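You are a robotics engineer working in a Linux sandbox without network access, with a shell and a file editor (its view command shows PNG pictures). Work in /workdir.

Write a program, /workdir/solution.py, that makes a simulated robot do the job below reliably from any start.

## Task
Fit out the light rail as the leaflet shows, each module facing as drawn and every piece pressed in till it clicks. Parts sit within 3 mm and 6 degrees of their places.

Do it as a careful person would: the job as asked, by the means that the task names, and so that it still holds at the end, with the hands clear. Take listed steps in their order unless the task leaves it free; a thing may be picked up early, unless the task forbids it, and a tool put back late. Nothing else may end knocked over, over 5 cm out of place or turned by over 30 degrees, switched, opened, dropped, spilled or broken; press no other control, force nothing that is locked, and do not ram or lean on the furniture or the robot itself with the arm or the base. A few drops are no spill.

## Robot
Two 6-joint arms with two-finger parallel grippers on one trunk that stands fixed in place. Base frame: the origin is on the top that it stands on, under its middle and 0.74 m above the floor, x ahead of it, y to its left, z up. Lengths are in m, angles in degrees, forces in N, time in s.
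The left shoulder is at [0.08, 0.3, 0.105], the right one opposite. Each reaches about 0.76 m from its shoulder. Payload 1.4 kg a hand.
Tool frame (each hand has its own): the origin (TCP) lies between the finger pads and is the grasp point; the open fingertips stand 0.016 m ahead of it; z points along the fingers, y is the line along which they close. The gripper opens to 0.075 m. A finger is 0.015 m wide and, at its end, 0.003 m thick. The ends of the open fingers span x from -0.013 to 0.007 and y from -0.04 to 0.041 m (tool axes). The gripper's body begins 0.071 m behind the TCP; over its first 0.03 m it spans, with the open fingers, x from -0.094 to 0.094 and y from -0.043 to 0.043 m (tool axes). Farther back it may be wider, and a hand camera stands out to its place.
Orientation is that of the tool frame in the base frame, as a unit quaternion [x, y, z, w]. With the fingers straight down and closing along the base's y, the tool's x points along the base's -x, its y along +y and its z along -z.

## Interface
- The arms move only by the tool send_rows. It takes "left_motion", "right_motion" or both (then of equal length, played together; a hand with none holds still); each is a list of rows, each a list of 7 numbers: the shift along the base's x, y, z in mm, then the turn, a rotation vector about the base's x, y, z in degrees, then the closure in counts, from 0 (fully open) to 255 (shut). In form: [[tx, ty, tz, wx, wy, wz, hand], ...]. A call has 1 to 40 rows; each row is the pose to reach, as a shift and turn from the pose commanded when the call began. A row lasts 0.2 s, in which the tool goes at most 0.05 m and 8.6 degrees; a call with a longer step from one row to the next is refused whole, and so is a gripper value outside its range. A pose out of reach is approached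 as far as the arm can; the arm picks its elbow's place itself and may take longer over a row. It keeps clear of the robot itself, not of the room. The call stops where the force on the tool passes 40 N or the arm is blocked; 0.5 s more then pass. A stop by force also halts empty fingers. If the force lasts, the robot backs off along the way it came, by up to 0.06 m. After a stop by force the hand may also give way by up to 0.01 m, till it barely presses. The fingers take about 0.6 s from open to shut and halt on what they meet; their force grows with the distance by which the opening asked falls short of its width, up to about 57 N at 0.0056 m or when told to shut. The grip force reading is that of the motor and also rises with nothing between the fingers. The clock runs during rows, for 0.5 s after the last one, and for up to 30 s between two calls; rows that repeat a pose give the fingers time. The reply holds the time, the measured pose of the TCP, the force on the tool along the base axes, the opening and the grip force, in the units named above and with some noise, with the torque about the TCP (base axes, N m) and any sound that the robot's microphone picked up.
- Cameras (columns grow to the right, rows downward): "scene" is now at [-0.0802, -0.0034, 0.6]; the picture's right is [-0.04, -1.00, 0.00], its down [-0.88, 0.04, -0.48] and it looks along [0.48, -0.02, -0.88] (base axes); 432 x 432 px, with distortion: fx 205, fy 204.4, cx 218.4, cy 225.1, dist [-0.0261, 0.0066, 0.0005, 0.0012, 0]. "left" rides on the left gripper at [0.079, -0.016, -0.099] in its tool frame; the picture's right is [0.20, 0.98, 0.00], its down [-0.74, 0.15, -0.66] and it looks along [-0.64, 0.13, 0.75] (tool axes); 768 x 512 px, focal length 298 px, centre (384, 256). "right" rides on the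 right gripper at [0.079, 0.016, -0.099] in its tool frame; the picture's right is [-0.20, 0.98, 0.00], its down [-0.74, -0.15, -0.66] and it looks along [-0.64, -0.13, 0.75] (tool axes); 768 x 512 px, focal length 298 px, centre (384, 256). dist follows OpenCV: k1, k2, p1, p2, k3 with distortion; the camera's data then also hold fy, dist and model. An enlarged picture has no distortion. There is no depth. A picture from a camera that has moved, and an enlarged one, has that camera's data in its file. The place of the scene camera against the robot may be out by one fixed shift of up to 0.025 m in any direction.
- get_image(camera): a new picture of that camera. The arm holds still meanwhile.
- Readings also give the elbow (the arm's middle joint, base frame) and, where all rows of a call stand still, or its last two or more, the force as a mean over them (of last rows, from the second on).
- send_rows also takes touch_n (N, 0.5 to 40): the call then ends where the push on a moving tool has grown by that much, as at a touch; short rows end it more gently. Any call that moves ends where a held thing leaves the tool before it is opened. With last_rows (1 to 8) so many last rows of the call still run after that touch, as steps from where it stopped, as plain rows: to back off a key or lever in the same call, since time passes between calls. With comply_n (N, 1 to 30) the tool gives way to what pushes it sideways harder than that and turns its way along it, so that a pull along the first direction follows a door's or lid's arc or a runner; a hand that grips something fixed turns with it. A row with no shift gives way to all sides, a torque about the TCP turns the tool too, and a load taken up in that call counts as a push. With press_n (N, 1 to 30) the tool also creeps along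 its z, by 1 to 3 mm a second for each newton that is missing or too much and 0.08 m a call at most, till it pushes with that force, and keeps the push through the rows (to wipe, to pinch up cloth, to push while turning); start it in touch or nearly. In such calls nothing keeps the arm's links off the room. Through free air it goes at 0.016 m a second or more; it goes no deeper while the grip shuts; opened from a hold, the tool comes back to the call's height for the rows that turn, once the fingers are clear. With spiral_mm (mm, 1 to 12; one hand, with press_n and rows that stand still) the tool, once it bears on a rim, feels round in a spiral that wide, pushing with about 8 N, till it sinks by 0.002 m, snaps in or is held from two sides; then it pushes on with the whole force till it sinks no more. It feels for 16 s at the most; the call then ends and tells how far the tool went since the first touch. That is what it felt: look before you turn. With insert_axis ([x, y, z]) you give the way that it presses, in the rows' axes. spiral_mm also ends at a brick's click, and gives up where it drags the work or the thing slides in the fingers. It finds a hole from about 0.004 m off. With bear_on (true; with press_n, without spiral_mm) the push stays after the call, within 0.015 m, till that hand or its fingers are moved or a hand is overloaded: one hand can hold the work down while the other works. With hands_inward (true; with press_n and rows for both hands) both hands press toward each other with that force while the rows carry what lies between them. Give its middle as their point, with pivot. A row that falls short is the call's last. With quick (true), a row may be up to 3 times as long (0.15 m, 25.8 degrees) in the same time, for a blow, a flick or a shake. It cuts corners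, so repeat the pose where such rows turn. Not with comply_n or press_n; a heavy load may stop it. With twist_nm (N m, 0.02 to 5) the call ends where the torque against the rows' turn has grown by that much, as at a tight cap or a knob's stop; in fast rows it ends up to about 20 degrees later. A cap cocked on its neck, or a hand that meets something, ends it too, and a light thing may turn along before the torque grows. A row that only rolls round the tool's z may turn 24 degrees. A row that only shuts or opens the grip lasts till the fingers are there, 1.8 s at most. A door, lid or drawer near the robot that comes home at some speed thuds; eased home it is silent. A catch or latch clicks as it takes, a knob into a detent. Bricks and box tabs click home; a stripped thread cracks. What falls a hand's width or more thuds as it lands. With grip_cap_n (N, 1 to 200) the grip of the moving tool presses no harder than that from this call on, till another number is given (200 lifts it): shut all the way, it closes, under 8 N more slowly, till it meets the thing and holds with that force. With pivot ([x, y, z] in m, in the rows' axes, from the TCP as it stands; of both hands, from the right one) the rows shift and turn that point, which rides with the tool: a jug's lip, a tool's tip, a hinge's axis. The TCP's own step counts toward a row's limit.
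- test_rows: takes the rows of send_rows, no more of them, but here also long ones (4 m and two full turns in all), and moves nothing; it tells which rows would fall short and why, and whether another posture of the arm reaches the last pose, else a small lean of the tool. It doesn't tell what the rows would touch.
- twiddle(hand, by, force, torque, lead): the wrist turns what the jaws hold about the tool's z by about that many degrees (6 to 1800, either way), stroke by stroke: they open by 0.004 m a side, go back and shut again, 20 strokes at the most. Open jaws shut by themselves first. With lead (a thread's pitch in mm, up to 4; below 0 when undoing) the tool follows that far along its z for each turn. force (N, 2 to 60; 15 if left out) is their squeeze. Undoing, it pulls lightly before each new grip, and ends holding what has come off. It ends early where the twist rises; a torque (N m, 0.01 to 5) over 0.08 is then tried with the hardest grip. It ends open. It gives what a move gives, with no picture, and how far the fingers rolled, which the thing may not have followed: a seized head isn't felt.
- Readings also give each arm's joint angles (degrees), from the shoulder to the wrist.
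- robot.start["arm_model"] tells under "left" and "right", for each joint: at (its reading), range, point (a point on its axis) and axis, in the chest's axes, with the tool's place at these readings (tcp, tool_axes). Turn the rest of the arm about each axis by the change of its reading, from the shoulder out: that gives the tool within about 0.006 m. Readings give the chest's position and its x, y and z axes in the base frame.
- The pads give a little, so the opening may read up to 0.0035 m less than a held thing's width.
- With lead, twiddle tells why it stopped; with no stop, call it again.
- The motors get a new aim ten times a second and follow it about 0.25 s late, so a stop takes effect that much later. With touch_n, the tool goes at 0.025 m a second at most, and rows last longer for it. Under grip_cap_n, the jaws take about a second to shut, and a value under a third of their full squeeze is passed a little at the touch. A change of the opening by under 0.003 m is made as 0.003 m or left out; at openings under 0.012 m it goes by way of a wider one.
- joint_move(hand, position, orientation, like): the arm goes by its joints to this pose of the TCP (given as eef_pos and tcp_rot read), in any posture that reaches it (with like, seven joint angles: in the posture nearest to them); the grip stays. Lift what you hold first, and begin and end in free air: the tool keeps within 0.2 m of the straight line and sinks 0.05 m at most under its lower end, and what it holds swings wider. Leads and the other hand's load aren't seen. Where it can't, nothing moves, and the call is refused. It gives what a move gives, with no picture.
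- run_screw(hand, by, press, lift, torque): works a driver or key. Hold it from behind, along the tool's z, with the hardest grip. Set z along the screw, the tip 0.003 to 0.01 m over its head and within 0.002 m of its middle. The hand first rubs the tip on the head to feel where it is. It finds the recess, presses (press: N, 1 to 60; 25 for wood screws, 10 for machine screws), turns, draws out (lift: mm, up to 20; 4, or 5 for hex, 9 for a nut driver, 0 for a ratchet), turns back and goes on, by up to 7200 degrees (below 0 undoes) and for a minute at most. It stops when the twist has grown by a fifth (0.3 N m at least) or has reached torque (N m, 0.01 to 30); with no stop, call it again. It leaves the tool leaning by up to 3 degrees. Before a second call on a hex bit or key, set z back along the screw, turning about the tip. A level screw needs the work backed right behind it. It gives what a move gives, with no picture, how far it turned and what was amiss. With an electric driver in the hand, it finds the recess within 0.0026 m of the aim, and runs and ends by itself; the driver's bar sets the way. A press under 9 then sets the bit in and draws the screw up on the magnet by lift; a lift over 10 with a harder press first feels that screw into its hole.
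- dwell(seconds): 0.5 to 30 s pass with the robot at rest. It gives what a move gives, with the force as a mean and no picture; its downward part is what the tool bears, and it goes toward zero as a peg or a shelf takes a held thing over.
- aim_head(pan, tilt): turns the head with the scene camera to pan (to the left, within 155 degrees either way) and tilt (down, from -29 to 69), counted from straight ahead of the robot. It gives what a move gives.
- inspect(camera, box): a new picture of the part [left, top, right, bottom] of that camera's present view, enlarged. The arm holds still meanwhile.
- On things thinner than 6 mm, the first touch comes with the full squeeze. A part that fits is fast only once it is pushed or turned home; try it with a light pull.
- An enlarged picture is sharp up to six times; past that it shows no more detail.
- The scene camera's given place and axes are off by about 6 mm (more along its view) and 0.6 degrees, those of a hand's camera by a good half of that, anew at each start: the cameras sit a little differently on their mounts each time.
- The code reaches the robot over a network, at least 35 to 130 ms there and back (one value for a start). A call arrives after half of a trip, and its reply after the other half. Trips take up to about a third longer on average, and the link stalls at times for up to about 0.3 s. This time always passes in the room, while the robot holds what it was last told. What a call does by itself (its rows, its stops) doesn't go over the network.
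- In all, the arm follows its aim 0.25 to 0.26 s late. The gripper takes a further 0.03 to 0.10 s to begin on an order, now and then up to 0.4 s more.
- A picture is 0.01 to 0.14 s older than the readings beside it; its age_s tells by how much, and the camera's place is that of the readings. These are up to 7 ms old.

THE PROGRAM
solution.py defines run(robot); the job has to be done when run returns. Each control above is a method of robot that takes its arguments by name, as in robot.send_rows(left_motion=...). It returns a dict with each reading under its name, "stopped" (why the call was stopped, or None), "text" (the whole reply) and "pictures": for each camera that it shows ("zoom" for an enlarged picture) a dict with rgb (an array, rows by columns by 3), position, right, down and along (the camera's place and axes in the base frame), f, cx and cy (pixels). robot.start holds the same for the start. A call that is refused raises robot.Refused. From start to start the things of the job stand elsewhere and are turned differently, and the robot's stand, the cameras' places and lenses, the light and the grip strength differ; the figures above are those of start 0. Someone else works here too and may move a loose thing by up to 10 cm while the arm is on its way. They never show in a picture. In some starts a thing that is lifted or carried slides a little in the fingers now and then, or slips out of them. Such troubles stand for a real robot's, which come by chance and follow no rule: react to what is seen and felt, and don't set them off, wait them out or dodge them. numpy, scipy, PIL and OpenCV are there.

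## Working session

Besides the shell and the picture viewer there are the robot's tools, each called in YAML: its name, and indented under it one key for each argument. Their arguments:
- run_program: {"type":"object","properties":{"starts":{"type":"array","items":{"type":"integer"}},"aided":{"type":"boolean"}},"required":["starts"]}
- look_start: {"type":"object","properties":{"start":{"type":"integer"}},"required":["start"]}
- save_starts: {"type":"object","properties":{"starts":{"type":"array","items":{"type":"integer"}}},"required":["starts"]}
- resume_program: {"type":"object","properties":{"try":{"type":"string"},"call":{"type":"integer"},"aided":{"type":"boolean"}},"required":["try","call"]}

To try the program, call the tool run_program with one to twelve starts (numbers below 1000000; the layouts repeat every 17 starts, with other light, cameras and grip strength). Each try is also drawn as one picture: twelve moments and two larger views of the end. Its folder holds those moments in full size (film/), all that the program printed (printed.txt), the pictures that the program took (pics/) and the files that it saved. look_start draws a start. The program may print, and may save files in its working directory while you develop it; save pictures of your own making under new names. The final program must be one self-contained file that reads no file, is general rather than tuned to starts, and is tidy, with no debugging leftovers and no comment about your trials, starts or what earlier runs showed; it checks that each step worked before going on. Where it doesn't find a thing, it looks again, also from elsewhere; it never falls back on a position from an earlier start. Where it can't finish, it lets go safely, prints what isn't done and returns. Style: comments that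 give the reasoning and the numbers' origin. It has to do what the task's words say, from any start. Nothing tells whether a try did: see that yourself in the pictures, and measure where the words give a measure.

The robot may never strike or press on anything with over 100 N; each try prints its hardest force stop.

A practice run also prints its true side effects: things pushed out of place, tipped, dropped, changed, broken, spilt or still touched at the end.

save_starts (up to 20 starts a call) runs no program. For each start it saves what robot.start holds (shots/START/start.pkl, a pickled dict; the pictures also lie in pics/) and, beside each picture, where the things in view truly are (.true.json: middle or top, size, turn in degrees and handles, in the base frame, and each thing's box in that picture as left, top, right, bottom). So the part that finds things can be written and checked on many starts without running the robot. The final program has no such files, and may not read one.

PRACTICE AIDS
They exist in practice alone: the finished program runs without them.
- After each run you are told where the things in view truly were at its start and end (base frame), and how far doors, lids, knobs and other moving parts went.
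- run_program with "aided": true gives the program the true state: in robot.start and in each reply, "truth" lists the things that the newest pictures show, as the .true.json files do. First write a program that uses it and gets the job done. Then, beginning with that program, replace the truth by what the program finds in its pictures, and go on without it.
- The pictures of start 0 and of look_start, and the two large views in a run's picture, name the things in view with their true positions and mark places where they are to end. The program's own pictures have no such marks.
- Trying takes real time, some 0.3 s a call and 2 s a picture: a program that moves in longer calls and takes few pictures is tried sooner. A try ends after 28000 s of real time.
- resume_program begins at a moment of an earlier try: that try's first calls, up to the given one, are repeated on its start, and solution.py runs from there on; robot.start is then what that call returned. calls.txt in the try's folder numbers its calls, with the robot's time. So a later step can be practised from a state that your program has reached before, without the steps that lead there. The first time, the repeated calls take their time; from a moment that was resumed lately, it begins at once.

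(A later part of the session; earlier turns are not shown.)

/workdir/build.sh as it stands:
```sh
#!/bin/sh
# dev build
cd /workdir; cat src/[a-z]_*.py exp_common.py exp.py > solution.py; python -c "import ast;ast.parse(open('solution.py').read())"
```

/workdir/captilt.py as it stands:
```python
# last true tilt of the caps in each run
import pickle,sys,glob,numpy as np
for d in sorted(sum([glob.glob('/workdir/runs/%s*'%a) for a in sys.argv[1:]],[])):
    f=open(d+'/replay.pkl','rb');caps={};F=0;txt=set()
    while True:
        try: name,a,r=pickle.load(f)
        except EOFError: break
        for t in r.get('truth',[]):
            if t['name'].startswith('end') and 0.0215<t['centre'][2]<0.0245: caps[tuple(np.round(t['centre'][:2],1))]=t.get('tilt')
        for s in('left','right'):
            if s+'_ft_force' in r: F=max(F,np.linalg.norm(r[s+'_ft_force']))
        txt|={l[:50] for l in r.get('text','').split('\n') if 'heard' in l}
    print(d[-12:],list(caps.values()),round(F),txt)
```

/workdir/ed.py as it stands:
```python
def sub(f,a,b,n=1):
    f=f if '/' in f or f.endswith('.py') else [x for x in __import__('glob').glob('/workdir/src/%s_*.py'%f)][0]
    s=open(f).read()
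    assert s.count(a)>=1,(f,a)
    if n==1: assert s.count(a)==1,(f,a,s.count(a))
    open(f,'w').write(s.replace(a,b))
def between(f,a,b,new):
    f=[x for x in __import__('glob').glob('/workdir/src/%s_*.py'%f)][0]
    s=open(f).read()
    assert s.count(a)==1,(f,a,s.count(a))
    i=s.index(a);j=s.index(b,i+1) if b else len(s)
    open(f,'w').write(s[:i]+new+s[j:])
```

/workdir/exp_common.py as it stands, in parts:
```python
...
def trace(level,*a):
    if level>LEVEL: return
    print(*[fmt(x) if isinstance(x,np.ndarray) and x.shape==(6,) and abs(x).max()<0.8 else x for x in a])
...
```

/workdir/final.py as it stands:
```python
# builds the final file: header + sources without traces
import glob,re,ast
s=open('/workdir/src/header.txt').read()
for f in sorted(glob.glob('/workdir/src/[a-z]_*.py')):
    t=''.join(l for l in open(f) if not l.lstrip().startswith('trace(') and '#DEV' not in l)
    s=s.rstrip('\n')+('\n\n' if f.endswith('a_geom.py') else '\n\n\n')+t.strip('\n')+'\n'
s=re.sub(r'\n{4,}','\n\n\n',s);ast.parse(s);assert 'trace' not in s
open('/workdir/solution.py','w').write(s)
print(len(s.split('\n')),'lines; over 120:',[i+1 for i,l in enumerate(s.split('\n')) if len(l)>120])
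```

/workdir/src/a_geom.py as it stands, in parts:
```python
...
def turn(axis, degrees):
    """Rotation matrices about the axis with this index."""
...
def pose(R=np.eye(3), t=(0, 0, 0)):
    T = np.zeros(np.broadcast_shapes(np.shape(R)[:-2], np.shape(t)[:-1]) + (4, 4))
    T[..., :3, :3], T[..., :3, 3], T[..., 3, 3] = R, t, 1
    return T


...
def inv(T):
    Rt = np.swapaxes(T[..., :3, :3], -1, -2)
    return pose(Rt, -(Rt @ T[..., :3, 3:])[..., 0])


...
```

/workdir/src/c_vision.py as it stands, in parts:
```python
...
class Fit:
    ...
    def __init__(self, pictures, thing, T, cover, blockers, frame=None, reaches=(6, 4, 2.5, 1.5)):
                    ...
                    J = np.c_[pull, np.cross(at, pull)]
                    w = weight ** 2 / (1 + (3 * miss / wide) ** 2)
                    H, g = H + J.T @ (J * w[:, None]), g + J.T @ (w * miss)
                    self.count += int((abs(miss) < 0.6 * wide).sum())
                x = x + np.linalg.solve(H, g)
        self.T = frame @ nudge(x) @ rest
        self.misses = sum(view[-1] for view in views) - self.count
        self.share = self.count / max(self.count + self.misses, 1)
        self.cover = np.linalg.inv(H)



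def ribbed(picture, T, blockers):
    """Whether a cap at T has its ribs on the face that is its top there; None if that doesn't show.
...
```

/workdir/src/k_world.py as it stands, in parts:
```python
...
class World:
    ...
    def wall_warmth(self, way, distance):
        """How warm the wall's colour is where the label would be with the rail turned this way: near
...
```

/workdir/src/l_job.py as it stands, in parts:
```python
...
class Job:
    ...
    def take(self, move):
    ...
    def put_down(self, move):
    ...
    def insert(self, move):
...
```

```bash
cd /workdir && cat src/k_world.py
```

```text
# ------------------------------------------------------------------ the world

def view_quality(P):
    """For points in a hand camera's frame: more the nearer they are, and nothing unless they are in
    the upper half of its picture. The fingers fill the lower half."""
    x, y, z = np.moveaxis(P, -1, 0)
    return ((abs(x) < 1.1 * z) & (y < -0.05 * z) & (y > -0.75 * z)) / np.maximum(z, 0.3)


class World:
    """The robot, the things, and what is known of where they are."""

    def __init__(self, robot):
        self.link, self.estimate = Link(robot), Estimate()
        self.head = Head(self.link, self.estimate)
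        self.arms = [Arm(self.link, self.estimate, side) for side in SIDE]
        self.parts = [Part(*entry) for entry in BUILD]
        self.rail, self.leaflet = Rail(self.parts), Leaflet()
        self.bench, self.surveyed, self.draw = None, False, np.random.default_rng(0)

    def other(self, arm):
        return self.arms[arm is self.arms[0]]

    def where(self, thing):
        if thing in self.rail.fitted():
            return self.rail.spot.T @ thing.in_rail
        return thing.spot.T if thing.spot else None

    def boxes(self, *but):
        return [box for thing in (*self.parts, self.rail, self.leaflet)
                if thing not in but and self.where(thing) is not None
                for box in thing.boxes(self.where(thing))]

    def held(self):
        """The part that is in a hand, if any. The arms take turns, so there is never a second."""
        return next((part for part in self.parts if isinstance(part.spot, Hold)), None)

    def missing(self):
        return [part for part in self.parts if self.where(part) is None]

    # -------------------------------------------------------------- moving about

    def go(self, arm, q):
        """Takes an arm to these joint angles by a clear way, with the other arm out of it."""
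        if abs(q - arm.q).max() < 2:
            return
        if abs(q - arm.parked).max() > 0:
            self.park(self.other(arm))
        part = self.held()
        load = part.balls(part.spot.in_tool()) if part and part.spot.arm is arm else None
        corners = Room(self, arm, part).route(arm.q, q, arm.opening, load)
        if corners is None:
            raise Setback(f"the {arm.side} arm has no clear way")
        arm.travel(corners)

    def park(self, *arms):
        for arm in arms:
            self.go(arm, arm.parked)

    def viewpoint(self, point, distance, facing=Z, cone=70):
        """The arm and the joint angles for a good view of a point from about this way, within so
        many degrees, and from that distance or as near as can be."""
        draw, best = self.draw, (None, None, np.inf)
        ways = unit(draw.normal(size=(6000, 3)) * cone / 70 + facing + 0.7 * Z * cone / 70)
        ways = ways[(ways[:, 2] > 0.45) & (ways @ facing > np.cos(np.radians(cone)))]
        far = distance * np.exp(draw.uniform(0, 1.2, len(ways)))
        right = unit(np.cross(ways, draw.normal(size=ways.shape)))
        # The fingers fill the lower half of the picture, so the point goes in the upper one.
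        cameras = (pose(np.stack([right, np.cross(right, ways), -ways], -1), point + far[:, None] * ways)
                   @ pose(turn(0, -20)))
        hiding = [box for box in self.boxes() if box_distance(point, *box) > 0.006]
        for arm in self.arms:
            q = inverse(arm.foot, cameras @ inv(arm.mount))
            costs = 2 * np.log(far / distance) - np.log(ways @ facing) + abs(q - arm.q).max(1) / 300
            costs += 0.5 * (not self.other(arm).is_parked)
            costs += draw.uniform(0, 0.3, len(q))          # so a second look is from elsewhere
            k = np.flatnonzero(arm.slack(q) > 4)
            k = k[np.argsort(costs[k])[:150]]
            if len(k):
                room = Room(self, arm)
                k = k[room.clearance(q[k], arm.opening) > 0.035]
            for n in k:
                # The robot is blanked out of pictures, so it mustn't be close behind the point either.
                sight_line = balls(line(point + 0.015 * Z - 0.15 * ways[n], cameras[n, :3, 3], 40), 0)
                near = point + 0.012 * CORNERS * [1, 1, 0.3] + 0.008 * facing
                if (costs[n] < best[2] and not behind(near, cameras[n, :3, 3], hiding).any() and
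                        ball_distance(sight_line, np.vstack([room.balls, placed(arm.foot, FOOT_BALLS)])).min() > 0.01):
                    best = arm, q[n], costs[n]
        return best[:2]

    def view(self, *target):
        """A hand's picture of a point, or None."""
        arm, q = self.viewpoint(*target)
        if arm:
            self.go(arm, q)
            return self.look(arm)

    # -------------------------------------------------------------- looking

    def masked(self, picture):
        """Blanks out the robot, with a margin for what is still unknown of the camera's place."""
        shift_doubt = self.estimate.cover[self.head.shift_errors, self.head.shift_errors].max() ** 0.5
        margin = 0.004 + shift_doubt * (picture.camera is self.head)
        picture.hide_balls(TRUNK_BALLS, margin)
        for arm in self.arms:
            body = arm.balls(arm.q, arm.opening)
            picture.hide_balls(body[(norm(body[:, :3] - picture.eye) > 0.21) | (picture.camera is not arm)], margin)
            picture.fill_box(picture.hidden, arm.foot, FOOT_PLATE + [margin, margin, 0])
        if self.rail.spot:
            T, half = self.rail.boxes(self.rail.spot.T)[0]
            for x in np.linspace(-0.9, 0.9, 10) * half[0]:
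                picture.fill_box(picture.rail, T @ shift(x), half * [0.1, 1, 1] + 0.002)
        return picture

    def look(self, arm):
        return self.masked(arm.look())

    def sweep(self):
        return [self.masked(picture) for picture in self.head.sweep()]

    def sight(self, picture, thing, **options):
        """A surprise may be due to a part's having shifted, and else to the arm's errors."""
        hiding = self.boxes(thing, *self.rail.fitted() if thing is self.rail else ())
        # An edge that lies close beside a held part's outline would be taken for that.
        hiding += [(part.spot.T, part.half + 0.002) for part in [self.held()] if part not in (None, thing)]
        changes = thing.spot.shifts() if thing in self.parts else [(thing.spot.index, 0)]
        if picture.camera in self.arms and isinstance(thing.spot, Spot):
            index, sigma = changes[-1]
            changes.append((np.r_[index, picture.camera.joint_errors], np.r_[sigma + 0 * index, [0.8] * 6]))
        return sight(self.estimate, picture, thing, hiding, changes, **options)

    def lose(self, part):
        part.last_seen, part.spot = part.spot.T[:3, 3], None
        part.sought = part.way_known = False

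    def confirm(self, picture, part):
        """Looks whether a loose part lies as expected, or flipped if that may be."""
        first = part.spot.first
        for flip in FLIPS[:1 if part.way_known or part.is_cap else 4]:
            part.spot.first = first @ flip
            if self.sight(picture, part):
                return
        self.lose(part)
        raise Setback(f"the {part.name} isn't where it was")

    def close_up(self, part, top, facing, cone):
        """An enlarged picture of a part from about this way, or None."""
        picture = self.view(apply(top, part.half * Z), 0.15, facing, cone) if facing[2] > -0.3 else None
        if picture:
            self.confirm(picture, part)
            return self.masked(picture.camera.look_at(part.spot.T[:3, 3], norm(part.half) + 0.008))

    def find_display(self, part):
        """Turns a module's frame to agree with what its top shows. Tells whether that was clear.
        If the face taken for its top is plain, the opposite one is looked at."""
        for _ in range(2):
            close = self.close_up(part, part.spot.T, part.spot.T[:3, 2], 50)
            if close is None:
                return False
            fits = [Fit([close], part, part.spot.T @ flip, variance(1, 1), self.boxes(part)) for flip in FLIPS]
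            evidence = np.array([fit.count - fit.misses for fit in fits])
            trace(1, "ways", evidence, round(unit(apply(inv(part.spot.T), close.eye))[2], 2), round(norm(close.eye - part.spot.T[:3, 3]), 2))
            part.spot.first = part.spot.first @ FLIPS[np.argmax(evidence)]
            if (evidence > evidence.max() - 20).sum() == 1:       # the top has some 60 edge points
                return True
        return False

    def find_ribs(self, part):
        """Turns a cap's frame so that the ribs are on its top. They are on one of two opposite
        faces, and are sought till they are seen, or else are on the one that isn't seen plain.
        Tells whether either face could be seen."""
        sides = [(flip, unit((part.spot.T @ flip)[:3, :3] @ (Z + s * X))) for flip in FLIPS[::2] for s in (-0.8, 0.8)]
        plain = None
        for flip, facing in sorted(sides, key=lambda side: -side[1][2]):
            close = None if flip is plain else self.close_up(part, part.spot.T @ flip, facing, 28)
            verdict = close and ribbed(close, part.spot.T @ flip, self.boxes(part))
            if verdict:
                part.spot.first = part.spot.first @ flip
                return True
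            plain = plain if verdict is None else flip
        if plain is not None:
            part.spot.first = part.spot.first @ plain @ FLIPS[2]
        return plain is not None

    def confirm_around(self, picture, point, *but):
        """Someone may have moved a part from nearby into the hand's way. That shows as bare bench
        where the part was."""
        for part in self.parts:
            if part not in but and isinstance(part.spot, Spot) and norm(part.spot.T[:3, 3] - point) < 0.2:
                P = apply(part.spot.T, 0.6 * part.half * CORNERS)
                bench = picture.read("bench", P)[~behind(P, picture.eye, self.boxes(part))]
                if np.nansum(bench) > 1.5:
                    self.confirm(picture, part)

    def refind(self, part):
        """Searches for a part that has been moved or has fallen."""
        part.sought, examined = True, []
        for point in self.suspects(part):
            if all(norm(point - other) > 0.025 for other in examined):
                examined.append(point)
                if self.examine(part, point):
                    return
        raise Setback(f"the {part.name} can't be found")

    def suspects(self, part):
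        """Yields places where it may be: near where it was last, anywhere on the bench, on the rail,
        where it doesn't show as a patch, and where the head can't see."""
        def spotted(pictures):
            return [point for point, _ in patches(pictures, part, self.boxes(), self.bench)]

        self.park(*self.arms)
        yield from spotted([self.masked(self.head.look_at(part.last_seen, 0.2))])
        self.park(*self.arms)
        pictures = self.sweep()
        yield from spotted(pictures)
        picture = self.view(part.last_seen * [1, 1, 0] + 0.04 * Z, 0.25)
        yield from spotted([picture] if picture else [])
        along = apply(self.rail.spot.T, line((-0.23, 0, 0.04), (0.23, 0, 0.04), 21))
        colour = on_grid(smoothed(from_above(pictures, part.colour, 0.035), 0.025), along)
        yield from along[np.argsort(norm(along - part.last_seen) - colour)][:21 if part.colour in NEUTRAL else 4]
        for views in self.lookouts(pictures):
            yield from spotted(views)

    def examine(self, part, point):
        """Looks from two sides whether a part is near a point, in whatever way it may lie there."""
        pictures, aside = [], 0.5 * turn(2, self.draw.uniform(0, 360)) @ X
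        for facing in (unit(Z + aside), unit(Z - aside)):
            picture = self.view(point, 0.2, facing, 25) or self.view(point, 0.2)
            if picture:
                self.sight(picture, self.rail)
                pictures.append(self.masked(picture.camera.look_at(point, 0.07)))
        fits = match_fallen(pictures, part, point, self.boxes()) if pictures else []
        trace(1, "examine", part.name, point, [(round(fit.share, 2), fit.count, fit.T[:3, 3] * 1000, round(np.degrees(np.arccos(fit.T[2, 2])))) for fit in fits])
        agreeing = sum(fit.count for fit in fits)
        if agreeing < max(60, 2.5 * sum(fit.misses for fit in fits)):
            return False
        T = max(fits, key=lambda fit: fit.count - fit.misses).T
        # Its height is less sure than its tilt, and away from other things it can only be on the bench.
        room, off = self.room_at(T), gap(part.laid_flat(T), T)
        level = norm(off[3:]) < np.radians(5) and norm(off[:3]) < (0.005 if room < 0.03 else 0.015)
        trace(1, "fallen", level, off)
        part.spot = Spot(self.estimate, part.laid_flat(T) if level else T, 10, 5, level)
        if room < -0.002 or not any([self.sight(picture, part, guess=fit.T, cover=variance(1.5, 2))
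                                     for picture, fit in zip(pictures, fits)]):
            part.spot = None
        return part.spot is not None

    def room_at(self, T):
        """How far a pose's origin is from the nearest known thing."""
        return min(box_distance(T[:3, 3], *box) for box in self.boxes())

    def lookouts(self, pictures):
        """Yields views from high up, first those that show the most of what the pictures don't.
        The hands stay above the leaflet's top, so these are safe before anything is known."""
        points = GRID[::4, ::4][(self.bench * (REACH < 0.75))[::4, ::4] > 0] + 0.015 * Z
        choices = [(arm, q) for arm in self.arms for q in self.high_postures(arm, range(-140, 61, 40), (-100, 0, 100))]
        wanted = np.ones(len(points))

        def gain(arm, q):
            camera = forward(arm.foot, q) @ arm.mount
            clear = ~behind(points, camera[:3, 3], self.boxes())
            return (wanted * clear * view_quality(apply(inv(camera), points))).sum()

        for _ in range(min(len(choices), 10)):
            board = self.leaflet.boxes(self.leaflet.spot.T) if self.leaflet.spot else []
            for picture in pictures:
                shown = np.isfinite(picture.read("bench", points[:, None] + 0.02 * CORNERS[::2])).all(1)
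                wanted[shown & ~behind(points, picture.eye, board)] *= 0.1
            arm, q = choices.pop(np.argmax([gain(*choice) for choice in choices]))
            self.go(arm, q)
            pictures = [self.look(arm)]
            yield pictures

    def high_postures(self, arm, swings, rolls):
        """The parked posture, swung and rolled by these angles, where there is room for that."""
        q = np.array([arm.parked + [swing * SIDE[arm.side], 0, 0, 0, 0, roll] for swing in swings for roll in rolls])
        return q[Room(self, arm).clearance(q, FULL_OPENING) > 0.015]

    def survey(self):
        """Finds the leaflet, the rail and the parts."""
        # The arms hide other parts of the bench once they are up. They rise within their own
        # planes and draw back as they do, so they meet nothing.
        pictures = self.sweep()
        for arm in self.arms:
            arm.travel([np.r_[arm.q[0], arm.parked[1:]], arm.parked])
        pictures += self.sweep()
        self.bench = bench_map(pictures)
        for views in itertools.chain([pictures], self.lookouts(pictures)):
            if not self.leaflet.spot:
                self.find_leaflet(views)
            if not self.rail.spot:
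                self.find_rail(views)
            if self.leaflet.spot and self.rail.spot:
                break
        if not self.rail.spot:
            raise Setback("the rail can't be found")
        for picture in pictures if self.leaflet.spot else []:
            self.sight(picture, self.leaflet, frame=Leaflet.board)
        self.find_parts(pictures)
        self.calibrate()
        for views in self.lookouts(pictures) if self.missing() else []:
            self.find_parts(views)
            if not self.missing():
                break
        self.find_arrow()
        self.surveyed = True

    def find_leaflet(self, pictures):
        T = guess_leaflet(pictures)
        if T is not None:
            self.leaflet.spot = Spot(self.estimate, flat(*T[:2, 3], heading(T[:3, 0])), 25, 4)

    def find_rail(self, pictures):
        T = guess_rail(pictures, self.rail, self.bench, self.boxes())
        if T is None:
            return
        self.rail.spot = Spot(self.estimate, flat(*T[:2, 3], heading(T[:3, 0])), 50, 3)
        shown = [likeness(picture, visible_edges(self.rail, T, picture, self.boxes(self.rail)), T[None])[1][0]
                 for picture in pictures]
        best = pictures[np.argmax(shown)]
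        if not self.sight(best, self.rail, guess=T, cover=variance([4, 3, 4], [1, 0.7, 0.7])):
            self.rail.spot = None

    def calibrate(self):
        """Each hand looks at the rail from high up, which shows its joints' errors, and then at the
        leaflet if the arm's links come near that."""
        for arm in self.arms:
            high = self.high_postures(arm, range(-130, 31, 10), range(-105, 106, 15))
            eyes = inv(forward(arm.foot, high) @ arm.mount)
            targets = [(self.rail, np.eye(4), line(-0.21 * X, 0.21 * X, 15))]
            if self.leaflet.spot and norm(self.leaflet.spot.T[:3, 3] - arm.foot[:3, 3]) < 0.45:
                targets.append((self.leaflet, Leaflet.board, self.leaflet.edges(None).table()["at"]))
            tried, mount_known = np.zeros(len(high)), False
            for thing, frame, points in targets:
                shown, sightings = view_quality(apply(eyes, apply(thing.spot.T, points))).sum(1), []
                while sum(sightings) < 2 and len(sightings) < 4:
                    q = high[np.argmax(shown * (1 - tried))]
                    tried = np.maximum(tried, ramp(abs(high - q).max(1), 100, 0) * 0.7)
                    self.go(arm, q)
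                    mount_known = mount_known or arm.sight_fingers()
                    sightings.append(self.sight(self.look(arm), thing, frame=frame))
                    trace(2 if sightings[-1] else 1, "calibrate", arm.side, thing.name, q, sightings)

    def find_arrow(self):
        """Turns the rail's frame so that the yellow arrow is where that frame has it. It is on one
        of two places, and is sought till it is seen, or else is on the one that isn't seen bare."""
        warmth = {}
        for distance, way in itertools.product((0.2, 0.13, 0.3), (0, 180)):
            value = self.wall_warmth(pose(turn(2, way)), distance)
            warmth.update({} if value is None else {way: value})
            trace(1, "arrow", warmth)
            values = sorted(warmth.values())
            if values and (values[-1] > 0.6 or way and (values[-1] > 0.4 or values[-1] < 0.1 and len(values) == 1)):
                break
        if not warmth:
            raise Setback("the rail's arrow can't be seen")
        if warmth.get(180, 0.25) > warmth.get(0, 0.25):
            self.rail.spot.first = self.rail.spot.first @ pose(turn(2, 180))

    def wall_warmth(self, way, distance):
        """How warm the wall's colour is where the label would be with the rail turned this way: near
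        1 for the label, and near 0 for the bare wall, which mirrors the bench. None if it isn't seen."""
        middle = way @ pose(t=LABEL.mean(0))
        T = self.rail.spot.T @ middle
        picture = self.view(T[:3, 3], distance, -T[:3, 1])
        if not picture or not self.sight(picture, self.rail, frame=pose(t=middle[:3, 3])):
            return None
        P = apply(self.rail.spot.T @ middle, np.mgrid[-4:5, :1, -1:2].reshape(3, -1).T * [0.0035, 0, 0.003])
        close = self.masked(picture.camera.look_at(P.mean(0), 0.04))
        values = close.read("warm", P)[~behind(P, close.eye, self.boxes(self.rail))]
        return np.nanmean(values) if np.isfinite(values).sum() > 12 else None

    def find_parts(self, pictures):
        """Looks closely at patches that may be missing parts. Those of neutral colours come last,
        and the best matches are taken first."""
        for picture in pictures:
            picture.T = picture.model(self.estimate.x)
        closer = []
        for neutral in (False, True):
            matches = []
            for part in {part.colour: part for part in self.missing() if (part.colour in NEUTRAL) == neutral}.values():
                for point, picture in patches(pictures, part, self.boxes(), self.bench):
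                    close = next((close for at, close in closer if norm(at - point) < 0.02), None)
                    if close is None:
                        close = self.masked(picture.camera.look_at(point, 0.07))
                        closer.append((point, close))
                    matches.append((*match_lying(close, part, point, self.boxes()), close, part.colour))
            trace(2, "matches", [(round(m[0], 2), m[3], m[1] is not None and m[1][:2, 3].round(2).tolist()) for m in matches])
            for quality, T, close, colour in sorted(matches, key=lambda match: -match[0]):
                part = next((part for part in self.missing() if part.colour == colour), None)
                if part and quality > 0.3 and self.room_at(T) > 0.005:
                    part.spot = Spot(self.estimate, T)
                    if not self.sight(close, part, cover=variance(3, 3)):
                        part.spot = None
```

```bash
cd /workdir && cat src/l_job.py; cat exp_common.py exp.py
```

```text
# ------------------------------------------------------------------ the job

ATTEMPTS = 30                 # carries and setbacks for one part; a cap needs up to four carries


class Job:
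    def __init__(self, world):
        self.world = world
        self.pushes_left = 2      # of the leaflet: its middle then ends within 4 cm and 18 degrees

    def persist(self, step, done, attempts):
        """Repeats a step till its aim is reached, and tells whether it is."""
        for _ in range(attempts):
            if done():
                break
            try:
                step()
            except (Setback, np.linalg.LinAlgError) as setback:
                print(f"Setback: {setback}")
                self.recover()
        return done()

    def fit(self, part):
        return self.persist(lambda: self.advance(part), lambda: part.in_rail is not None, ATTEMPTS)

    def finish(self):
        """Lays down what is still in a hand, and takes both arms clear of everything."""
        world = self.world

        def lay_down():
            move = self.aside(world.held())
            self.attempt(self.put_down, move, move.goal)

        if not self.persist(lay_down, lambda: not world.held(), 5):
            print(f"The {world.held().name} is still in a hand: there was no safe place to let go of it.")
        for arm in world.arms if world.bench is not None else []:
            self.persist(lambda: world.park(arm), lambda: arm.is_parked, 3)

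    def advance(self, part):
        """One carry: of the part, of one that is in its way, or of what is still in a hand."""
        world = self.world
        held = world.held()
        if not held:
            # Any part that has gone astray may lie in the way, so each gets one search at once.
            for lost in world.missing():
                if lost is part or not lost.sought:
                    world.refind(lost)
            move = self.choose(part)
            trace(1, "PLAN", move.part.name, move.arm.side, move.seats, round(move.cost, 1), "tilt", tilt(move.part.spot.T @ move.grasp), tilt(move.goal @ move.grasp), "elbow", inverse(move.arm.foot, np.array([move.part.spot.T, move.goal]) @ move.grasp)[:, 2].round(), "spare", (Room(world, move.arm, move.part).clearance(inverse(move.arm.foot, np.array([move.part.spot.T, move.goal]) @ move.grasp), move.opening, bench=False) * 1000).round())
            self.attempt(self.take, move, move.part.spot.T)
            held = move.part
        move = (held is part and Planner(world, held).plan()) or self.aside(held)
        trace(1, "HELD", move.seats, round(move.cost, 1), move.goal[:3, 3] * 1000, tilt(move.goal @ move.grasp))
        self.attempt(self.insert if move.seats else self.put_down, move, move.goal)

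    @staticmethod
    def attempt(step, move, where):
        """A step stays on the part's list, so that the next plan is another one, if it fails or if it
        only serves to get a look at the part."""
        move.part.failures.append((move.arm.side, where @ move.grasp))
        step(move)
        if move.part.way_known:
            move.part.failures.pop()

    def choose(self, part):
        """The next move for a part; or for a loose one, if there is no way without moving that."""
        world = self.world
        if not part.way_known:
            part.way_known = world.find_ribs(part) if part.is_cap else world.find_display(part)
        move = Planner(world, part).plan()
        if move:
            return move
        seat = (world.rail.spot.T @ part.seat())[:3, 3]
        loose = [other for other in world.parts if other.spot and other is not part]
        loose.sort(key=lambda other: min(norm(other.spot.T[:3, 3] - at) for at in (seat, part.spot.T[:3, 3])))
        for others in ([*loose[:1]], loose[1:2], loose[:2], loose[:3]):
            if others and Planner(world, part, *others).plan():
                return self.aside(others[0])
        if self.pushes_left and Planner(world, part, world.leaflet, *loose[:3]).plan():
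            self.push_leaflet()
            return self.choose(part)
        world.lose(part)            # it may have been seen wrongly
        raise Setback("no grasp leads to its seat")

    def push_leaflet(self):
        """With shut fingers, low on the board, pushes back the end that is nearest to an arm. Such a
        stand turns about a point 0.1 m beyond its middle, here by 9 degrees for 45 mm at the fingers."""
        world, leaflet, before = self.world, self.world.leaflet, self.world.leaflet.spot.T
        arm, end = min(itertools.product(world.arms, (-1, 1)),
                       key=lambda pair: norm(apply(before, pair[1] * BOARD_HALF * X) - pair[0].foot[:3, 3]))
        after = before @ shift(-0.1 * end) @ pose(turn(2, 9 * end)) @ shift(0.1 * end)
        turns = np.array([turn(0, lean) @ turn(2, roll) @ DOWN for lean in (0, 15, 30) for roll in range(0, 360, 30)])
        touching = pose(turns, BOARD_FOOT + 0.13 * leaflet.up + 0.18 * end * X) @ shift(z=-TIP)
        starts = before @ shift(y=-0.035) @ touching
        q, last = inverse(arm.foot, starts), inverse(arm.foot, after @ touching)
        k = np.flatnonzero(np.minimum(arm.slack(q), arm.slack(last)) > 5)
        spare = Room(world, arm).clearance(q[k], 0) if len(k) else np.zeros(1)
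        trace(1, "push", arm.side, k, spare * 1000)
        if spare.max() < 0.005:
            raise Setback("the leaflet is in the way and can't be reached")
        k = k[np.argmax(spare)]
        arm.grip(0)
        world.go(arm, q[k])
        self.pushes_left -= 1
        leaflet.spot = Spot(world.estimate, after, 10, 3)
        arm.glide(after @ touching[k], mm=4, learn=False)
        arm.withdraw(starts[k])
        world.sight(world.look(arm), leaflet, frame=Leaflet.board)
        world.park(arm)
        world.sight(world.masked(world.head.look_at(after[:3, 3], 0.25)), leaflet, frame=Leaflet.board)
        trace(1, "pushed", gap(before, after), gap(before, leaflet.spot.T))

    def aside(self, part):
        move = Planner(self.world, part).aside()
        if not move:
            raise Setback(f"the {part.name} can't be moved aside")
        return move

    def take(self, move):
        world, arm, part = self.world, move.arm, move.part
        arm.grip(move.opening)
        world.go(arm, arm.solve(hover(part.spot.T @ move.grasp)))
        world.estimate.loosen(part.spot.index, spread(1, 1)[part.spot.free])
        picture = world.look(arm)
        world.confirm(picture, part)
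        world.confirm_around(picture, part.spot.T[:3, 3], part)
        target = part.spot.T @ move.grasp
        if arm.slack(inverse(arm.foot, target)) < 0:
            raise Setback("seen from close by, that grasp is out of reach")
        arm.glide(target + (hover(target) - target) / 2)
        world.confirm(world.look(arm), part)
        arm.glide(part.spot.T @ move.grasp)
        for tolerance in (0.0013, 0.0015, 0.002, 0.0025, 0.003, None):
            world.sight(world.look(arm), part)
            miss = (arm.tool - part.spot.T @ move.grasp)[:3, 3]
            trace(1, "take", miss * 1000)
            if tolerance is None:
                raise Setback("the fingers don't get round it")
            # A stretched arm is less exact, and its slanted fingers have more of the part to hold.
            if norm(miss * [0.6, 0.6, 1]) < tolerance + 0.002 * ramp(arm.q[2], 60, 30):
                break
            arm.poise(part.spot.T @ move.grasp)
        arm.grip(0)
        trace(1, "grip", arm.opening, arm.reading("grasp_force"))
        # The pads give, so the opening reads a little less than the width.
        if not -0.004 < arm.opening - move.width < 0.002:
            arm.grip(move.opening)
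            raise Setback("the fingers didn't close on it")
        part.spot = Hold(arm, inv(arm.tool) @ part.spot.T)
        arm.withdraw(hover(arm.tool))
        self.check_hold(arm, part)

    def check_hold(self, arm, part):
        """Sees how the part sits in the fingers, and gives the picture."""
        picture = self.world.look(arm)
        before = part.spot.in_tool()  #DEV
        if not self.world.sight(picture, part):
            raise Setback("it isn't seen in the fingers")
        trace(1 if norm(gap(before, part.spot.in_tool())[:3]) > 0.001 else 2, "hold", gap(before, part.spot.in_tool()))
        return picture

    def put_down(self, move):
        world, arm, part = self.world, move.arm, move.part
        world.go(arm, arm.solve(hover(move.goal @ move.grasp)))
        picture = world.look(arm)
        world.sight(picture, part)
        world.confirm_around(picture, move.goal[:3, 3])
        goal = move.goal @ inv(part.spot.in_tool())
        arm.glide(shift(z=0.006) @ goal)
        # The bench's height is known to some 3 mm; so much too low presses with 3 N at the most.
        arm.glide(shift(z=-0.003) @ goal, mm=3, learn=False)
        left = arm.tool[2, 3] - goal[2, 3]
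        if left > 0.002:
            arm.glide(shift(z=-0.003 - min(left, 0.006)) @ goal, mm=3, learn=False)
        trace(1, "put", left * 1000, gap(pose(t=goal[:3, 3]), pose(t=arm.tool[:3, 3])))
        arm.relax()
        T = part.laid_flat(part.spot.T)
        arm.grip(move.opening)
        part.spot = Spot(world.estimate, T, 4, 4)
        arm.withdraw(hover(arm.tool))
        world.confirm(world.look(arm), part)

    def insert(self, move):
        world, arm, part = self.world, move.arm, move.part
        seat = inv(world.rail.spot.T) @ move.goal

        def above(height):
            return shift(z=height) @ world.rail.spot.T @ seat @ inv(part.spot.in_tool())

        def miss():
            """Looks how far the part is from its seat. Close to it, little of the rail may show."""
            world.sight(self.check_hold(arm, part), world.rail, frame=part.seat())
            off = gap(world.rail.spot.T @ seat, part.spot.T)
            trace(1, "miss", off)
            return off

        world.go(arm, arm.solve(above(HOVER)))
        picture = self.check_hold(arm, part)
        if not world.sight(picture, world.rail, frame=part.seat()):
            raise Setback("the rail isn't seen")
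        world.confirm_around(picture, move.goal[:3, 3])
        for _ in range(3):
            arm.glide(above(0.036))
            if norm(miss()[:2]) < 0.002:
                break
        arm.glide(above(0.013))
        # The slot takes a part that is up to 1.4 mm off.
        for tolerance in np.linspace(0.0007, 0.0013, 7):
            arm.poise(above(0.0115))
            off = miss()
            if max(abs(off[0]) + part.half[1] * abs(off[5]), abs(off[1]) + part.half[0] * abs(off[5])) < tolerance:
                break
        middle, world.link.clicked = part.spot.in_tool()[:3, 3], False
        arm.sink(above(0.0035))
        arm.push(middle, 4)
        off = miss()
        if not world.link.clicked and (off[2] > 0.0078 or abs(off[0]) > 0.002):       # the walls are 9 mm high
            raise Setback("it didn't enter its slot")
        # The force grows slowly, to 36 N, so that the part snaps in with no more than it needs.
        with contextlib.suppress(Setback):
            for _ in range(8):
                if not world.link.clicked:
                    arm.push(middle, 4)
                    trace(1, "press", world.link.clicked, arm.reading("ft_force"), gap(world.rail.spot.T @ seat, part.spot.T))
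        arm.relax()
        if not world.link.clicked and miss()[2] > 0.0015:
            raise Setback("it didn't snap in")
        arm.grip(move.width + SEAT_SPARE)
        part.spot, part.in_rail = None, seat
        arm.withdraw(hover(arm.tool, True))

    def recover(self):
        """Notes what has left the fingers, and brings each hand clear of the things."""
        part = self.world.held()
        if part and part.spot.arm.opening < 2 * part.half.min() - 0.005:
            self.world.lose(part)
        for arm in self.world.arms:
            if arm.tool[2, 3] < 0.065:
                with contextlib.suppress(Setback):
                    arm.relax()
                    arm.withdraw(hover(arm.tool, True))


def run(robot):
    world = World(robot)
    job = Job(world)
    if job.persist(world.survey, lambda: world.surveyed, 3):
        for part in world.parts:
            if not job.fit(part):           # the later parts mustn't go in before it
                break
    job.finish()
    left = [part.name for part in world.parts if part.in_rail is None]
    print("Not fitted: " + ", ".join(left) + "." if left else "All eight parts have snapped into the rail.")
import pickle, time, atexit
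np.set_printoptions(precision=2,suppress=True,linewidth=200)
def fmt(x): return '[%s | %s]'%(' '.join('%.2f'%v for v in x[:3]*1000),' '.join('%.2f'%v for v in np.degrees(x[3:])))
LEVEL=1;CALLS=[0]
def trace(level,*a):
    if level>LEVEL: return
    print(*[fmt(x) if isinstance(x,np.ndarray) and x.shape==(6,) and abs(x).max()<0.8 else x for x in a])
class Recorder:
    """dev only: records all replies for offline replay"""
    def __init__(s,robot):
        s.robot=robot;s.start=robot.start;s.Refused=robot.Refused;s.n=0
        s.f=None if type(robot).__name__=='Fake' else open('replay.pkl','wb');s.put('start',{},robot.start)
    def put(s,name,args,reply):
        if not s.f: return
        r=dict(reply)
        if isinstance(r.get('pictures'),dict):
            r['pictures']={k:{**v,'rgb':cv2.imencode('.png',v['rgb'],[cv2.IMWRITE_PNG_COMPRESSION,1])[1]} for k,v in r['pictures'].items()}
        pickle.dump((name,args,r),s.f);s.f.flush()
    def __getattr__(s,name):
        def f(**a):
            try: r=getattr(s.robot,name)(**a)
            except s.Refused as e:
                s.put(name,a,{'refused':str(e)});raise
            s.n+=1;CALLS[0]=s.n;s.put(name,a,r);return r
        return f
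import sys,types,os
def tilt(T): return round(np.degrees(np.arccos(-T[2,2].clip(-1,1)))*-np.sign(T[2,0]))
def checkpoint(w,tag):
    m=sys.modules.setdefault('sol',types.ModuleType('sol'))
    for k,v in list(globals().items()):
        if isinstance(v,type) and v.__module__ in (World.__module__,'sol'): v.__module__='sol';setattr(m,k,v)
    if w is None: return
    r=w.link.robot;w.link.robot=None
    if type(r.robot).__name__!='Fake': pickle.dump(w,open('ck_%d.pkl'%r.n,'wb'))
    w.link.robot=r;print('== %s call %d clock %.0f real %.0f'%(tag,r.n,w.link.readings['clock'],time.time()-T0))
def overlay(w,picture,k=1):
    im=cv2.resize(np.ascontiguousarray(picture.rgb[...,::-1].clip(0,255).astype(np.uint8)),None,fx=k,fy=k,interpolation=cv2.INTER_CUBIC)
    for t in (*w.parts,w.rail,w.leaflet):
        if t.spot:
            e=visible_edges(t,t.spot.T,picture,w.boxes(t,*w.rail.fitted() if t is w.rail else ()))
            if len(e['at']):
                for u in picture.pixels(apply(t.spot.T,e['at'])): cv2.circle(im,tuple(((u+.5)*k-.5).round().astype(int).tolist()),1,(0,255,0) if t is w.rail else (255,0,255),-1)
    return im
_sight=World.sight
def _s(self,picture,thing,**o):
    r=_sight(self,picture,thing,**o)
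    if not r and thing is not self.leaflet:
        print('  unseen',thing.name,CALLS[0])
        if type(self.link.robot.robot).__name__!='Fake': cv2.imwrite('fail_%d_%s.jpg'%(CALLS[0],thing.name.split()[0]),overlay(self,picture,2))
    return r
World.sight=_s
def run(robot):
    global T0,OUT
    OUT=sys.stdout
    if type(robot).__name__!='Fake': sys.stdout=open('log.txt','w',buffering=1)
    T0=time.time();checkpoint(None,'')
    cfg=open('/workdir/resume.txt').read().split() if os.path.exists('/workdir/resume.txt') else []
    if cfg:
        w=pickle.load(open(cfg[0],'rb'));w.link.robot=Recorder(robot);w.link.robot.n=int(cfg[0].split('_')[-1][:-4])
    else:
        w=World(Recorder(robot))
        Job(w).persist(w.survey,lambda:w.surveyed,3);checkpoint(w,'survey')
    go_on(w)
def go_on(w):
    job=Job(w)
    for part in w.parts:
        if part.in_rail is None:
            ok=job.fit(part);checkpoint(w,part.name+' '+str(ok))
            if not ok: break
    job.finish()
    summary(w)
def summary(w):
    import collections
    sys.stdout=OUT
    print('DONE' if all(p.in_rail is not None for p in w.parts) else 'NOT DONE',dict(collections.Counter(SETBACKS)),'real',round(time.time()-T0))
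SETBACKS=[]
_i=Setback.__init__
def _init(s,m): _i(s,m);SETBACKS.append(m[:45]);print('  @call',CALLS[0])
Setback.__init__=_init
```

```bash
cd /workdir && cat ed.py && cat > /tmp/e7.py <<'EOF'
import sys; sys.path.insert(0,'/workdir')
from ed import *
sub('c','''        self.cover = np.linalg.inv(H)



def ribbed''','''        self.cover = np.linalg.inv(H)


def ribbed''')
between('k','''        warmth = {}
        for distance, way''','''        if not warmth:''','''        warmth = {}
        for distance, way in itertools.product((0.2, 0.13, 0.3), (0, 180)):
            value = self.wall_warmth(pose(turn(2, way)), distance)
            if value is not None:
                warmth[way] = value
            trace(1, "arrow", warmth)
            # The label reads over 0.7 and the bare wall under 0.15.
            labelled, bare = max(warmth.values(), default=0) > 0.5, min(warmth.values(), default=1) < 0.2
            if labelled or (bare and way == 180 and len(warmth) == 1):
                break
''')
sub('l','''class Job:
    def __init__''','''class Job:
    """The steps of the work. Each checks its result and raises a Setback if that is amiss."""

    def __init__''')
sub('l','''    def take(self, move):
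''','''    def take(self, move):
        """Comes to the part in three stages, with a look at each, shuts the fingers and lifts it."""
''')
sub('l','''    def put_down(self, move):
''','''    def put_down(self, move):
        """Lowers the part till the bench bears it, lets go and looks how it has come to lie."""
''')
sub('l','''    def insert(self, move):
''','''    def insert(self, move):
        """Lines the part up just over the rail's walls, lowers it between them and presses it home."""
''')
EOF
python /tmp/e7.py && sed -n '/def find_arrow/,/def wall_warmth/p' src/k_world.py && python final.py && ./build.sh && ls resume.txt
```

```text
def sub(f,a,b,n=1):
    f=f if '/' in f or f.endswith('.py') else [x for x in __import__('glob').glob('/workdir/src/%s_*.py'%f)][0]
    s=open(f).read()
    assert s.count(a)>=1,(f,a)
    if n==1: assert s.count(a)==1,(f,a,s.count(a))
    open(f,'w').write(s.replace(a,b))
def between(f,a,b,new):
    f=[x for x in __import__('glob').glob('/workdir/src/%s_*.py'%f)][0]
    s=open(f).read()
    assert s.count(a)==1,(f,a,s.count(a))
    i=s.index(a);j=s.index(b,i+1) if b else len(s)
    open(f,'w').write(s[:i]+new+s[j:])
    def find_arrow(self):
        """Turns the rail's frame so that the yellow arrow is where that frame has it. It is on one
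        of two places, and is sought till it is seen, or else is on the one that isn't seen bare."""
        warmth = {}
        for distance, way in itertools.product((0.2, 0.13, 0.3), (0, 180)):
            value = self.wall_warmth(pose(turn(2, way)), distance)
            if value is not None:
                warmth[way] = value
            trace(1, "arrow", warmth)
            # The label reads over 0.7 and the bare wall under 0.15.
            labelled, bare = max(warmth.values(), default=0) > 0.5, min(warmth.values(), default=1) < 0.2
            if labelled or (bare and way == 180 and len(warmth) == 1):
                break
        if not warmth:
            raise Setback("the rail's arrow can't be seen")
        if warmth.get(180, 0.25) > warmth.get(0, 0.25):
            self.rail.spot.first = self.rail.spot.first @ pose(turn(2, 180))

    def wall_warmth(self, way, distance):
2321 lines; over 120: []ls: cannot access 'resume.txt': No such file or directory
```

run_program:
  starts: [119,120,121,122,123,124]
  aided: true

```text
start 119: the program ran to its end; ended at 799 s after 518 calls; force stops 1, the hardest at 40 N; side effects: none; picture: runs/043_start119/film.png
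truly, at the start (base frame, m): feed module middle [0.735, 0.383, 0.013], turned 100.0 degrees; green light module middle [0.541, 0.495, 0.016], turned -39.0 degrees; red light module middle [0.315, -0.045, 0.016], turned 165.0 degrees; white light module middle [0.284, 0.225, 0.016], turned 48.0 degrees; yellow light module middle [0.115, 0.045, 0.016], turned 155.0 degrees; purple light module middle [0.163, -0.184, 0.016], turned -179.0 degrees; end cap middle [0.24, 0.146, 0.011], turned 100.0 degrees; end cap middle [0.163, 0.184, 0.011], turned 19.0 degrees; light rail leaflet middle [0.266, 0.544, 0.133], turned 36.0 degrees
truly, at the end (base frame, m): feed module middle [0.29, 0.127, 0.021], turned 45.0 degrees; green light module middle [0.333, 0.171, 0.025], turned 45.0 degrees; red light module middle [0.377, 0.215, 0.024], turned 45.0 degrees; white light module middle [0.421, 0.259, 0.024], turned 45.0 degrees; yellow light module middle [0.465, 0.302, 0.024], turned 45.0 degrees; purple light module middle [0.509, 0.347, 0.024], turned 45.0 degrees; end cap middle [0.54, 0.377, 0.023], turned -135.0 degrees; end cap middle [0.259, 0.096, 0.023], turned 45.0 degrees; light rail leaflet middle [0.266, 0.544, 0.133], turned 36.0 degrees
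DONE {'the left arm stopped: stopped in row 4 (left ': 1} real 513

start 120: the program ran to its end; ended at 761 s after 494 calls; force stops 0; side effects: none; picture: runs/043_start120/film.png
truly, at the start (base frame, m): feed module middle [0.698, 0.454, 0.013], turned 132.0 degrees; green light module middle [0.65, 0.261, 0.016], turned 127.0 degrees; red light module middle [0.123, -0.017, 0.016], turned 100.0 degrees; white light module middle [0.35, 0.262, 0.016], turned 165.0 degrees; yellow light module middle [0.367, -0.14, 0.016], turned 67.0 degrees; purple light module middle [0.251, -0.243, 0.016], turned 64.0 degrees; end cap middle [0.155, 0.079, 0.011], turned 67.0 degrees; end cap middle [0.325, 0.157, 0.011], turned 96.0 degrees; light rail leaflet middle [0.301, 0.507, 0.133], turned 52.0 degrees
truly, at the end (base frame, m): feed module middle [0.36, 0.056, 0.021], turned 45.0 degrees; green light module middle [0.405, 0.1, 0.024], turned 45.0 degrees; red light module middle [0.448, 0.144, 0.024], turned 45.0 degrees; white light module middle [0.492, 0.188, 0.024], turned 45.0 degrees; yellow light module middle [0.536, 0.232, 0.024], turned 45.0 degrees; purple light module middle [0.58, 0.275, 0.024], turned 45.0 degrees; end cap middle [0.329, 0.026, 0.023], turned -135.0 degrees; end cap middle [0.611, 0.307, 0.024], turned 45.0 degrees; light rail leaflet middle [0.304, 0.516, 0.133], turned 51.0 degrees
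DONE {} real 484

start 121: the program ran to its end; ended at 655 s after 422 calls; force stops 0; side effects: none; picture: runs/043_start121/film.png
truly, at the start (base frame, m): feed module middle [0.229, -0.478, 0.013], turned -153.0 degrees; green light module middle [0.32, -0.471, 0.016], turned 71.0 degrees; red light module middle [0.362, 0.109, 0.016], turned 67.0 degrees; white light module middle [0.374, -0.58, 0.016], turned 20.0 degrees; yellow light module middle [0.14, 0.194, 0.016], turned 161.0 degrees; purple light module middle [0.322, 0.264, 0.016], turned -103.0 degrees; end cap middle [0.336, -0.162, 0.011], turned 106.0 degrees; end cap middle [0.137, -0.412, 0.011], turned 58.0 degrees; light rail leaflet middle [0.546, -0.245, 0.133], turned -88.0 degrees
truly, at the end (base frame, m): feed module middle [0.235, 0.005, 0.021], turned -90.0 degrees; green light module middle [0.235, -0.057, 0.024], turned -90.0 degrees; red light module middle [0.235, -0.119, 0.024], turned -90.0 degrees; white light module middle [0.235, -0.181, 0.024], turned -90.0 degrees; yellow light module middle [0.235, -0.243, 0.024], turned -90.0 degrees; purple light module middle [0.235, -0.305, 0.024], turned -90.0 degrees; end cap middle [0.235, 0.049, 0.023], turned -90.0 degrees; end cap middle [0.235, -0.349, 0.023], turned 89.0 degrees
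DONE {} real 424

start 122: the program ran to its end; ended at 641 s after 425 calls; force stops 0; side effects: none; picture: runs/043_start122/film.png
truly, at the start (base frame, m): feed module middle [0.221, -0.075, 0.013], turned 144.0 degrees; green light module middle [0.114, -0.143, 0.016], turned 109.0 degrees; red light module middle [0.523, 0.716, 0.016], turned 74.0 degrees; white light module middle [0.372, 0.04, 0.016], turned -74.0 degrees; yellow light module middle [0.532, 0.546, 0.016], turned -177.0 degrees; purple light module middle [0.329, 0.332, 0.016], turned -91.0 degrees; end cap middle [0.422, 0.15, 0.011], turned 101.0 degrees; end cap middle [0.178, 0.014, 0.011], turned -70.0 degrees; light rail leaflet middle [0.633, -0.029, 0.133], turned -130.0 degrees
truly, at the end (base frame, m): feed module middle [0.488, 0.368, 0.021], turned -135.0 degrees; green light module middle [0.444, 0.324, 0.024], turned -135.0 degrees; red light module middle [0.4, 0.28, 0.024], turned -135.0 degrees; white light module middle [0.356, 0.236, 0.024], turned -135.0 degrees; yellow light module middle [0.313, 0.192, 0.024], turned -135.0 degrees; purple light module middle [0.269, 0.148, 0.024], turned -135.0 degrees; end cap middle [0.237, 0.117, 0.023], turned -135.0 degrees; end cap middle [0.519, 0.399, 0.023], turned -135.0 degrees
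DONE {"it isn't seen in the fingers": 1} real 413

start 123: the program ran to its end; ended at 694 s after 449 calls; force stops 0; side effects: none; picture: runs/043_start123/film.png
truly, at the start (base frame, m): feed module middle [0.084, 0.081, 0.013], turned -5.0 degrees; green light module middle [0.115, -0.139, 0.016], turned 0.0 degrees; red light module middle [0.415, 0.193, 0.016], turned -24.0 degrees; white light module middle [0.177, -0.237, 0.016], turned -155.0 degrees; yellow light module middle [0.207, 0.16, 0.016], turned -145.0 degrees; purple light module middle [0.278, 0.08, 0.016], turned -144.0 degrees; end cap middle [0.211, -0.013, 0.011], turned -108.0 degrees; end cap middle [0.034, -0.087, 0.011], turned -97.0 degrees; light rail leaflet middle [0.538, -0.045, 0.133], turned -117.0 degrees
truly, at the end (base frame, m): feed module middle [0.346, 0.226, 0.021], turned -135.0 degrees; green light module middle [0.303, 0.182, 0.024], turned -135.0 degrees; red light module middle [0.258, 0.138, 0.024], turned -135.0 degrees; white light module middle [0.215, 0.094, 0.024], turned -135.0 degrees; yellow light module middle [0.171, 0.051, 0.024], turned -135.0 degrees; purple light module middle [0.127, 0.007, 0.024], turned -135.0 degrees; end cap middle [0.377, 0.257, 0.025], turned -135.0 degrees; end cap middle [0.096, -0.024, 0.023], turned -135.0 degrees
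DONE {"the yellow module isn't where it was": 1} real 448

start 124: the program ran to its end; ended at 588 s after 404 calls; force stops 0; side effects: none; picture: runs/043_start124/film.png
truly, at the start (base frame, m): feed module middle [0.247, -0.16, 0.013], turned -131.0 degrees; green light module middle [-0.044, 0.149, 0.016], turned 101.0 degrees; red light module middle [0.245, 0.269, 0.016], turned -80.0 degrees; white light module middle [0.331, 0.13, 0.016], turned 131.0 degrees; yellow light module middle [0.625, 0.195, 0.016], turned 10.0 degrees; purple light module middle [0.453, 0.044, 0.016], turned 79.0 degrees; end cap middle [0.494, 0.481, 0.011], turned 106.0 degrees; end cap middle [0.307, 0.024, 0.011], turned 138.0 degrees; light rail leaflet middle [0.536, -0.091, 0.133], turned -135.0 degrees
truly, at the end (base frame, m): feed module middle [0.417, 0.297, 0.021], turned -135.0 degrees; green light module middle [0.373, 0.253, 0.024], turned -135.0 degrees; red light module middle [0.33, 0.209, 0.024], turned -135.0 degrees; white light module middle [0.286, 0.166, 0.024], turned -135.0 degrees; yellow light module middle [0.242, 0.121, 0.024], turned -135.0 degrees; purple light module middle [0.198, 0.078, 0.024], turned -135.0 degrees; end cap middle [0.448, 0.328, 0.023], turned -135.0 degrees; end cap middle [0.167, 0.047, 0.024], turned -135.0 degrees
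DONE {"the yellow module isn't where it was": 1} real 384
```

```bash
cd /workdir && ls runs | tail -8 && cat lg.sh && grep -n -B6 -A4 "Setback\|@call" runs/043_start119/log.txt | cut -c1-220 | head -40; echo; grep -n -B4 -A8 "@call" runs/043_start122/log.txt | cut -c1-220 | head -40; python captilt.py 043
```

```text
042_start116
042_start117
043_start119
043_start120
043_start121
043_start122
043_start123
043_start124
#!/bin/sh
# lg.sh RUN_START [from-pattern] : condensed log
sed -e 's/np.float64//g' -e 's/array//g' runs/$1/log.txt | grep -E "^(DROP|examine|fallen|==|  @|  unseen [^r]|Setback|PLAN|HELD|ways|push|RESYNC)" | sed -n "/${2:-.}/,\$p" | cut -c1-${3:-170}
120-miss [-0.66 -0.28 9.98 | 0.09 0.25 0.04]
121-miss [-0.84 0.02 5.77 | 0.06 0.27 0.06]
122-press False [-1.4, -1.7, 8.6] [-1.51 0.13 3.98 | 0.02 0.17 0.06]
123-press False [0.4, 0.3, 12.9] [-0.67 0.47 3.17 | 0.17 0.23 0.07]
124-press False [0.9, 0.8, 16.2] [-0.76 0.43 2.35 | 0.33 0.30 -0.07]
125-['heard: snap']
126:  @call 323
127-== yellow module True call 326 clock 483 real 309
128-ways [ 91  46  46 -13] 0.96 0.18
129-PLAN purple module right False 3.0 tilt 0 0 elbow [142. 131.] spare [30. 12.]
130-take [-0.27  0.63  0.57]

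42-sight red module False 0.52 17 moved [0.87 0.38 -0.37 | -2.32 0.29 1.12] sig [1.93 0.82 1.92 | 0.68 2.19 0.69]
43-sight red module False 0.59 16 moved [-18.07 0.71 5.10 | -0.81 5.52 1.59] sig [4.66 0.82 4.65 | 0.68 8.75 0.69]
44-sight red module False 0.54 22 moved [2.04 0.05 -3.72 | -2.66 7.10 0.09] sig [10.08 0.82 10.08 | 0.68 28.37 0.69]
45-  unseen red module 147
46:  @call 147
47-Setback: it isn't seen in the fingers
48-HELD False 3.6 [310. 550.  13.] 40
49-sight red module False 0.55 18 moved [1.35 0.30 -0.38 | -2.32 -0.28 0.67] sig [1.93 0.82 1.92 | 0.68 2.19 0.69]
50-sight red module True 0.71 20 moved [-17.13 0.66 5.03 | -1.36 5.10 1.24] sig [4.66 0.82 4.65 | 0.68 8.75 0.69]
51-put 3.489382744233986 [-1.70 0.91 3.45 | 0.00 0.00 0.00]
52-PLAN red module left True 1.2 tilt 0 0 elbow [102.  91.] spare [84.  6.]
53-take [ 0.27 -0.6  -1.01]
54-grip 0.0391 56.2
043_start119 [16, 0, 0] 20 {'heard: snap'}
043_start120 [0, 0] 19 {'heard: snap'}
043_start121 [0, 0] 22 {'heard: snap'}
043_start122 [0, 8, 0] 21 {'heard: snap'}
043_start123 [0] 21 {'heard: snap'}
043_start124 [0, 0] 15 {'heard: snap'}
```

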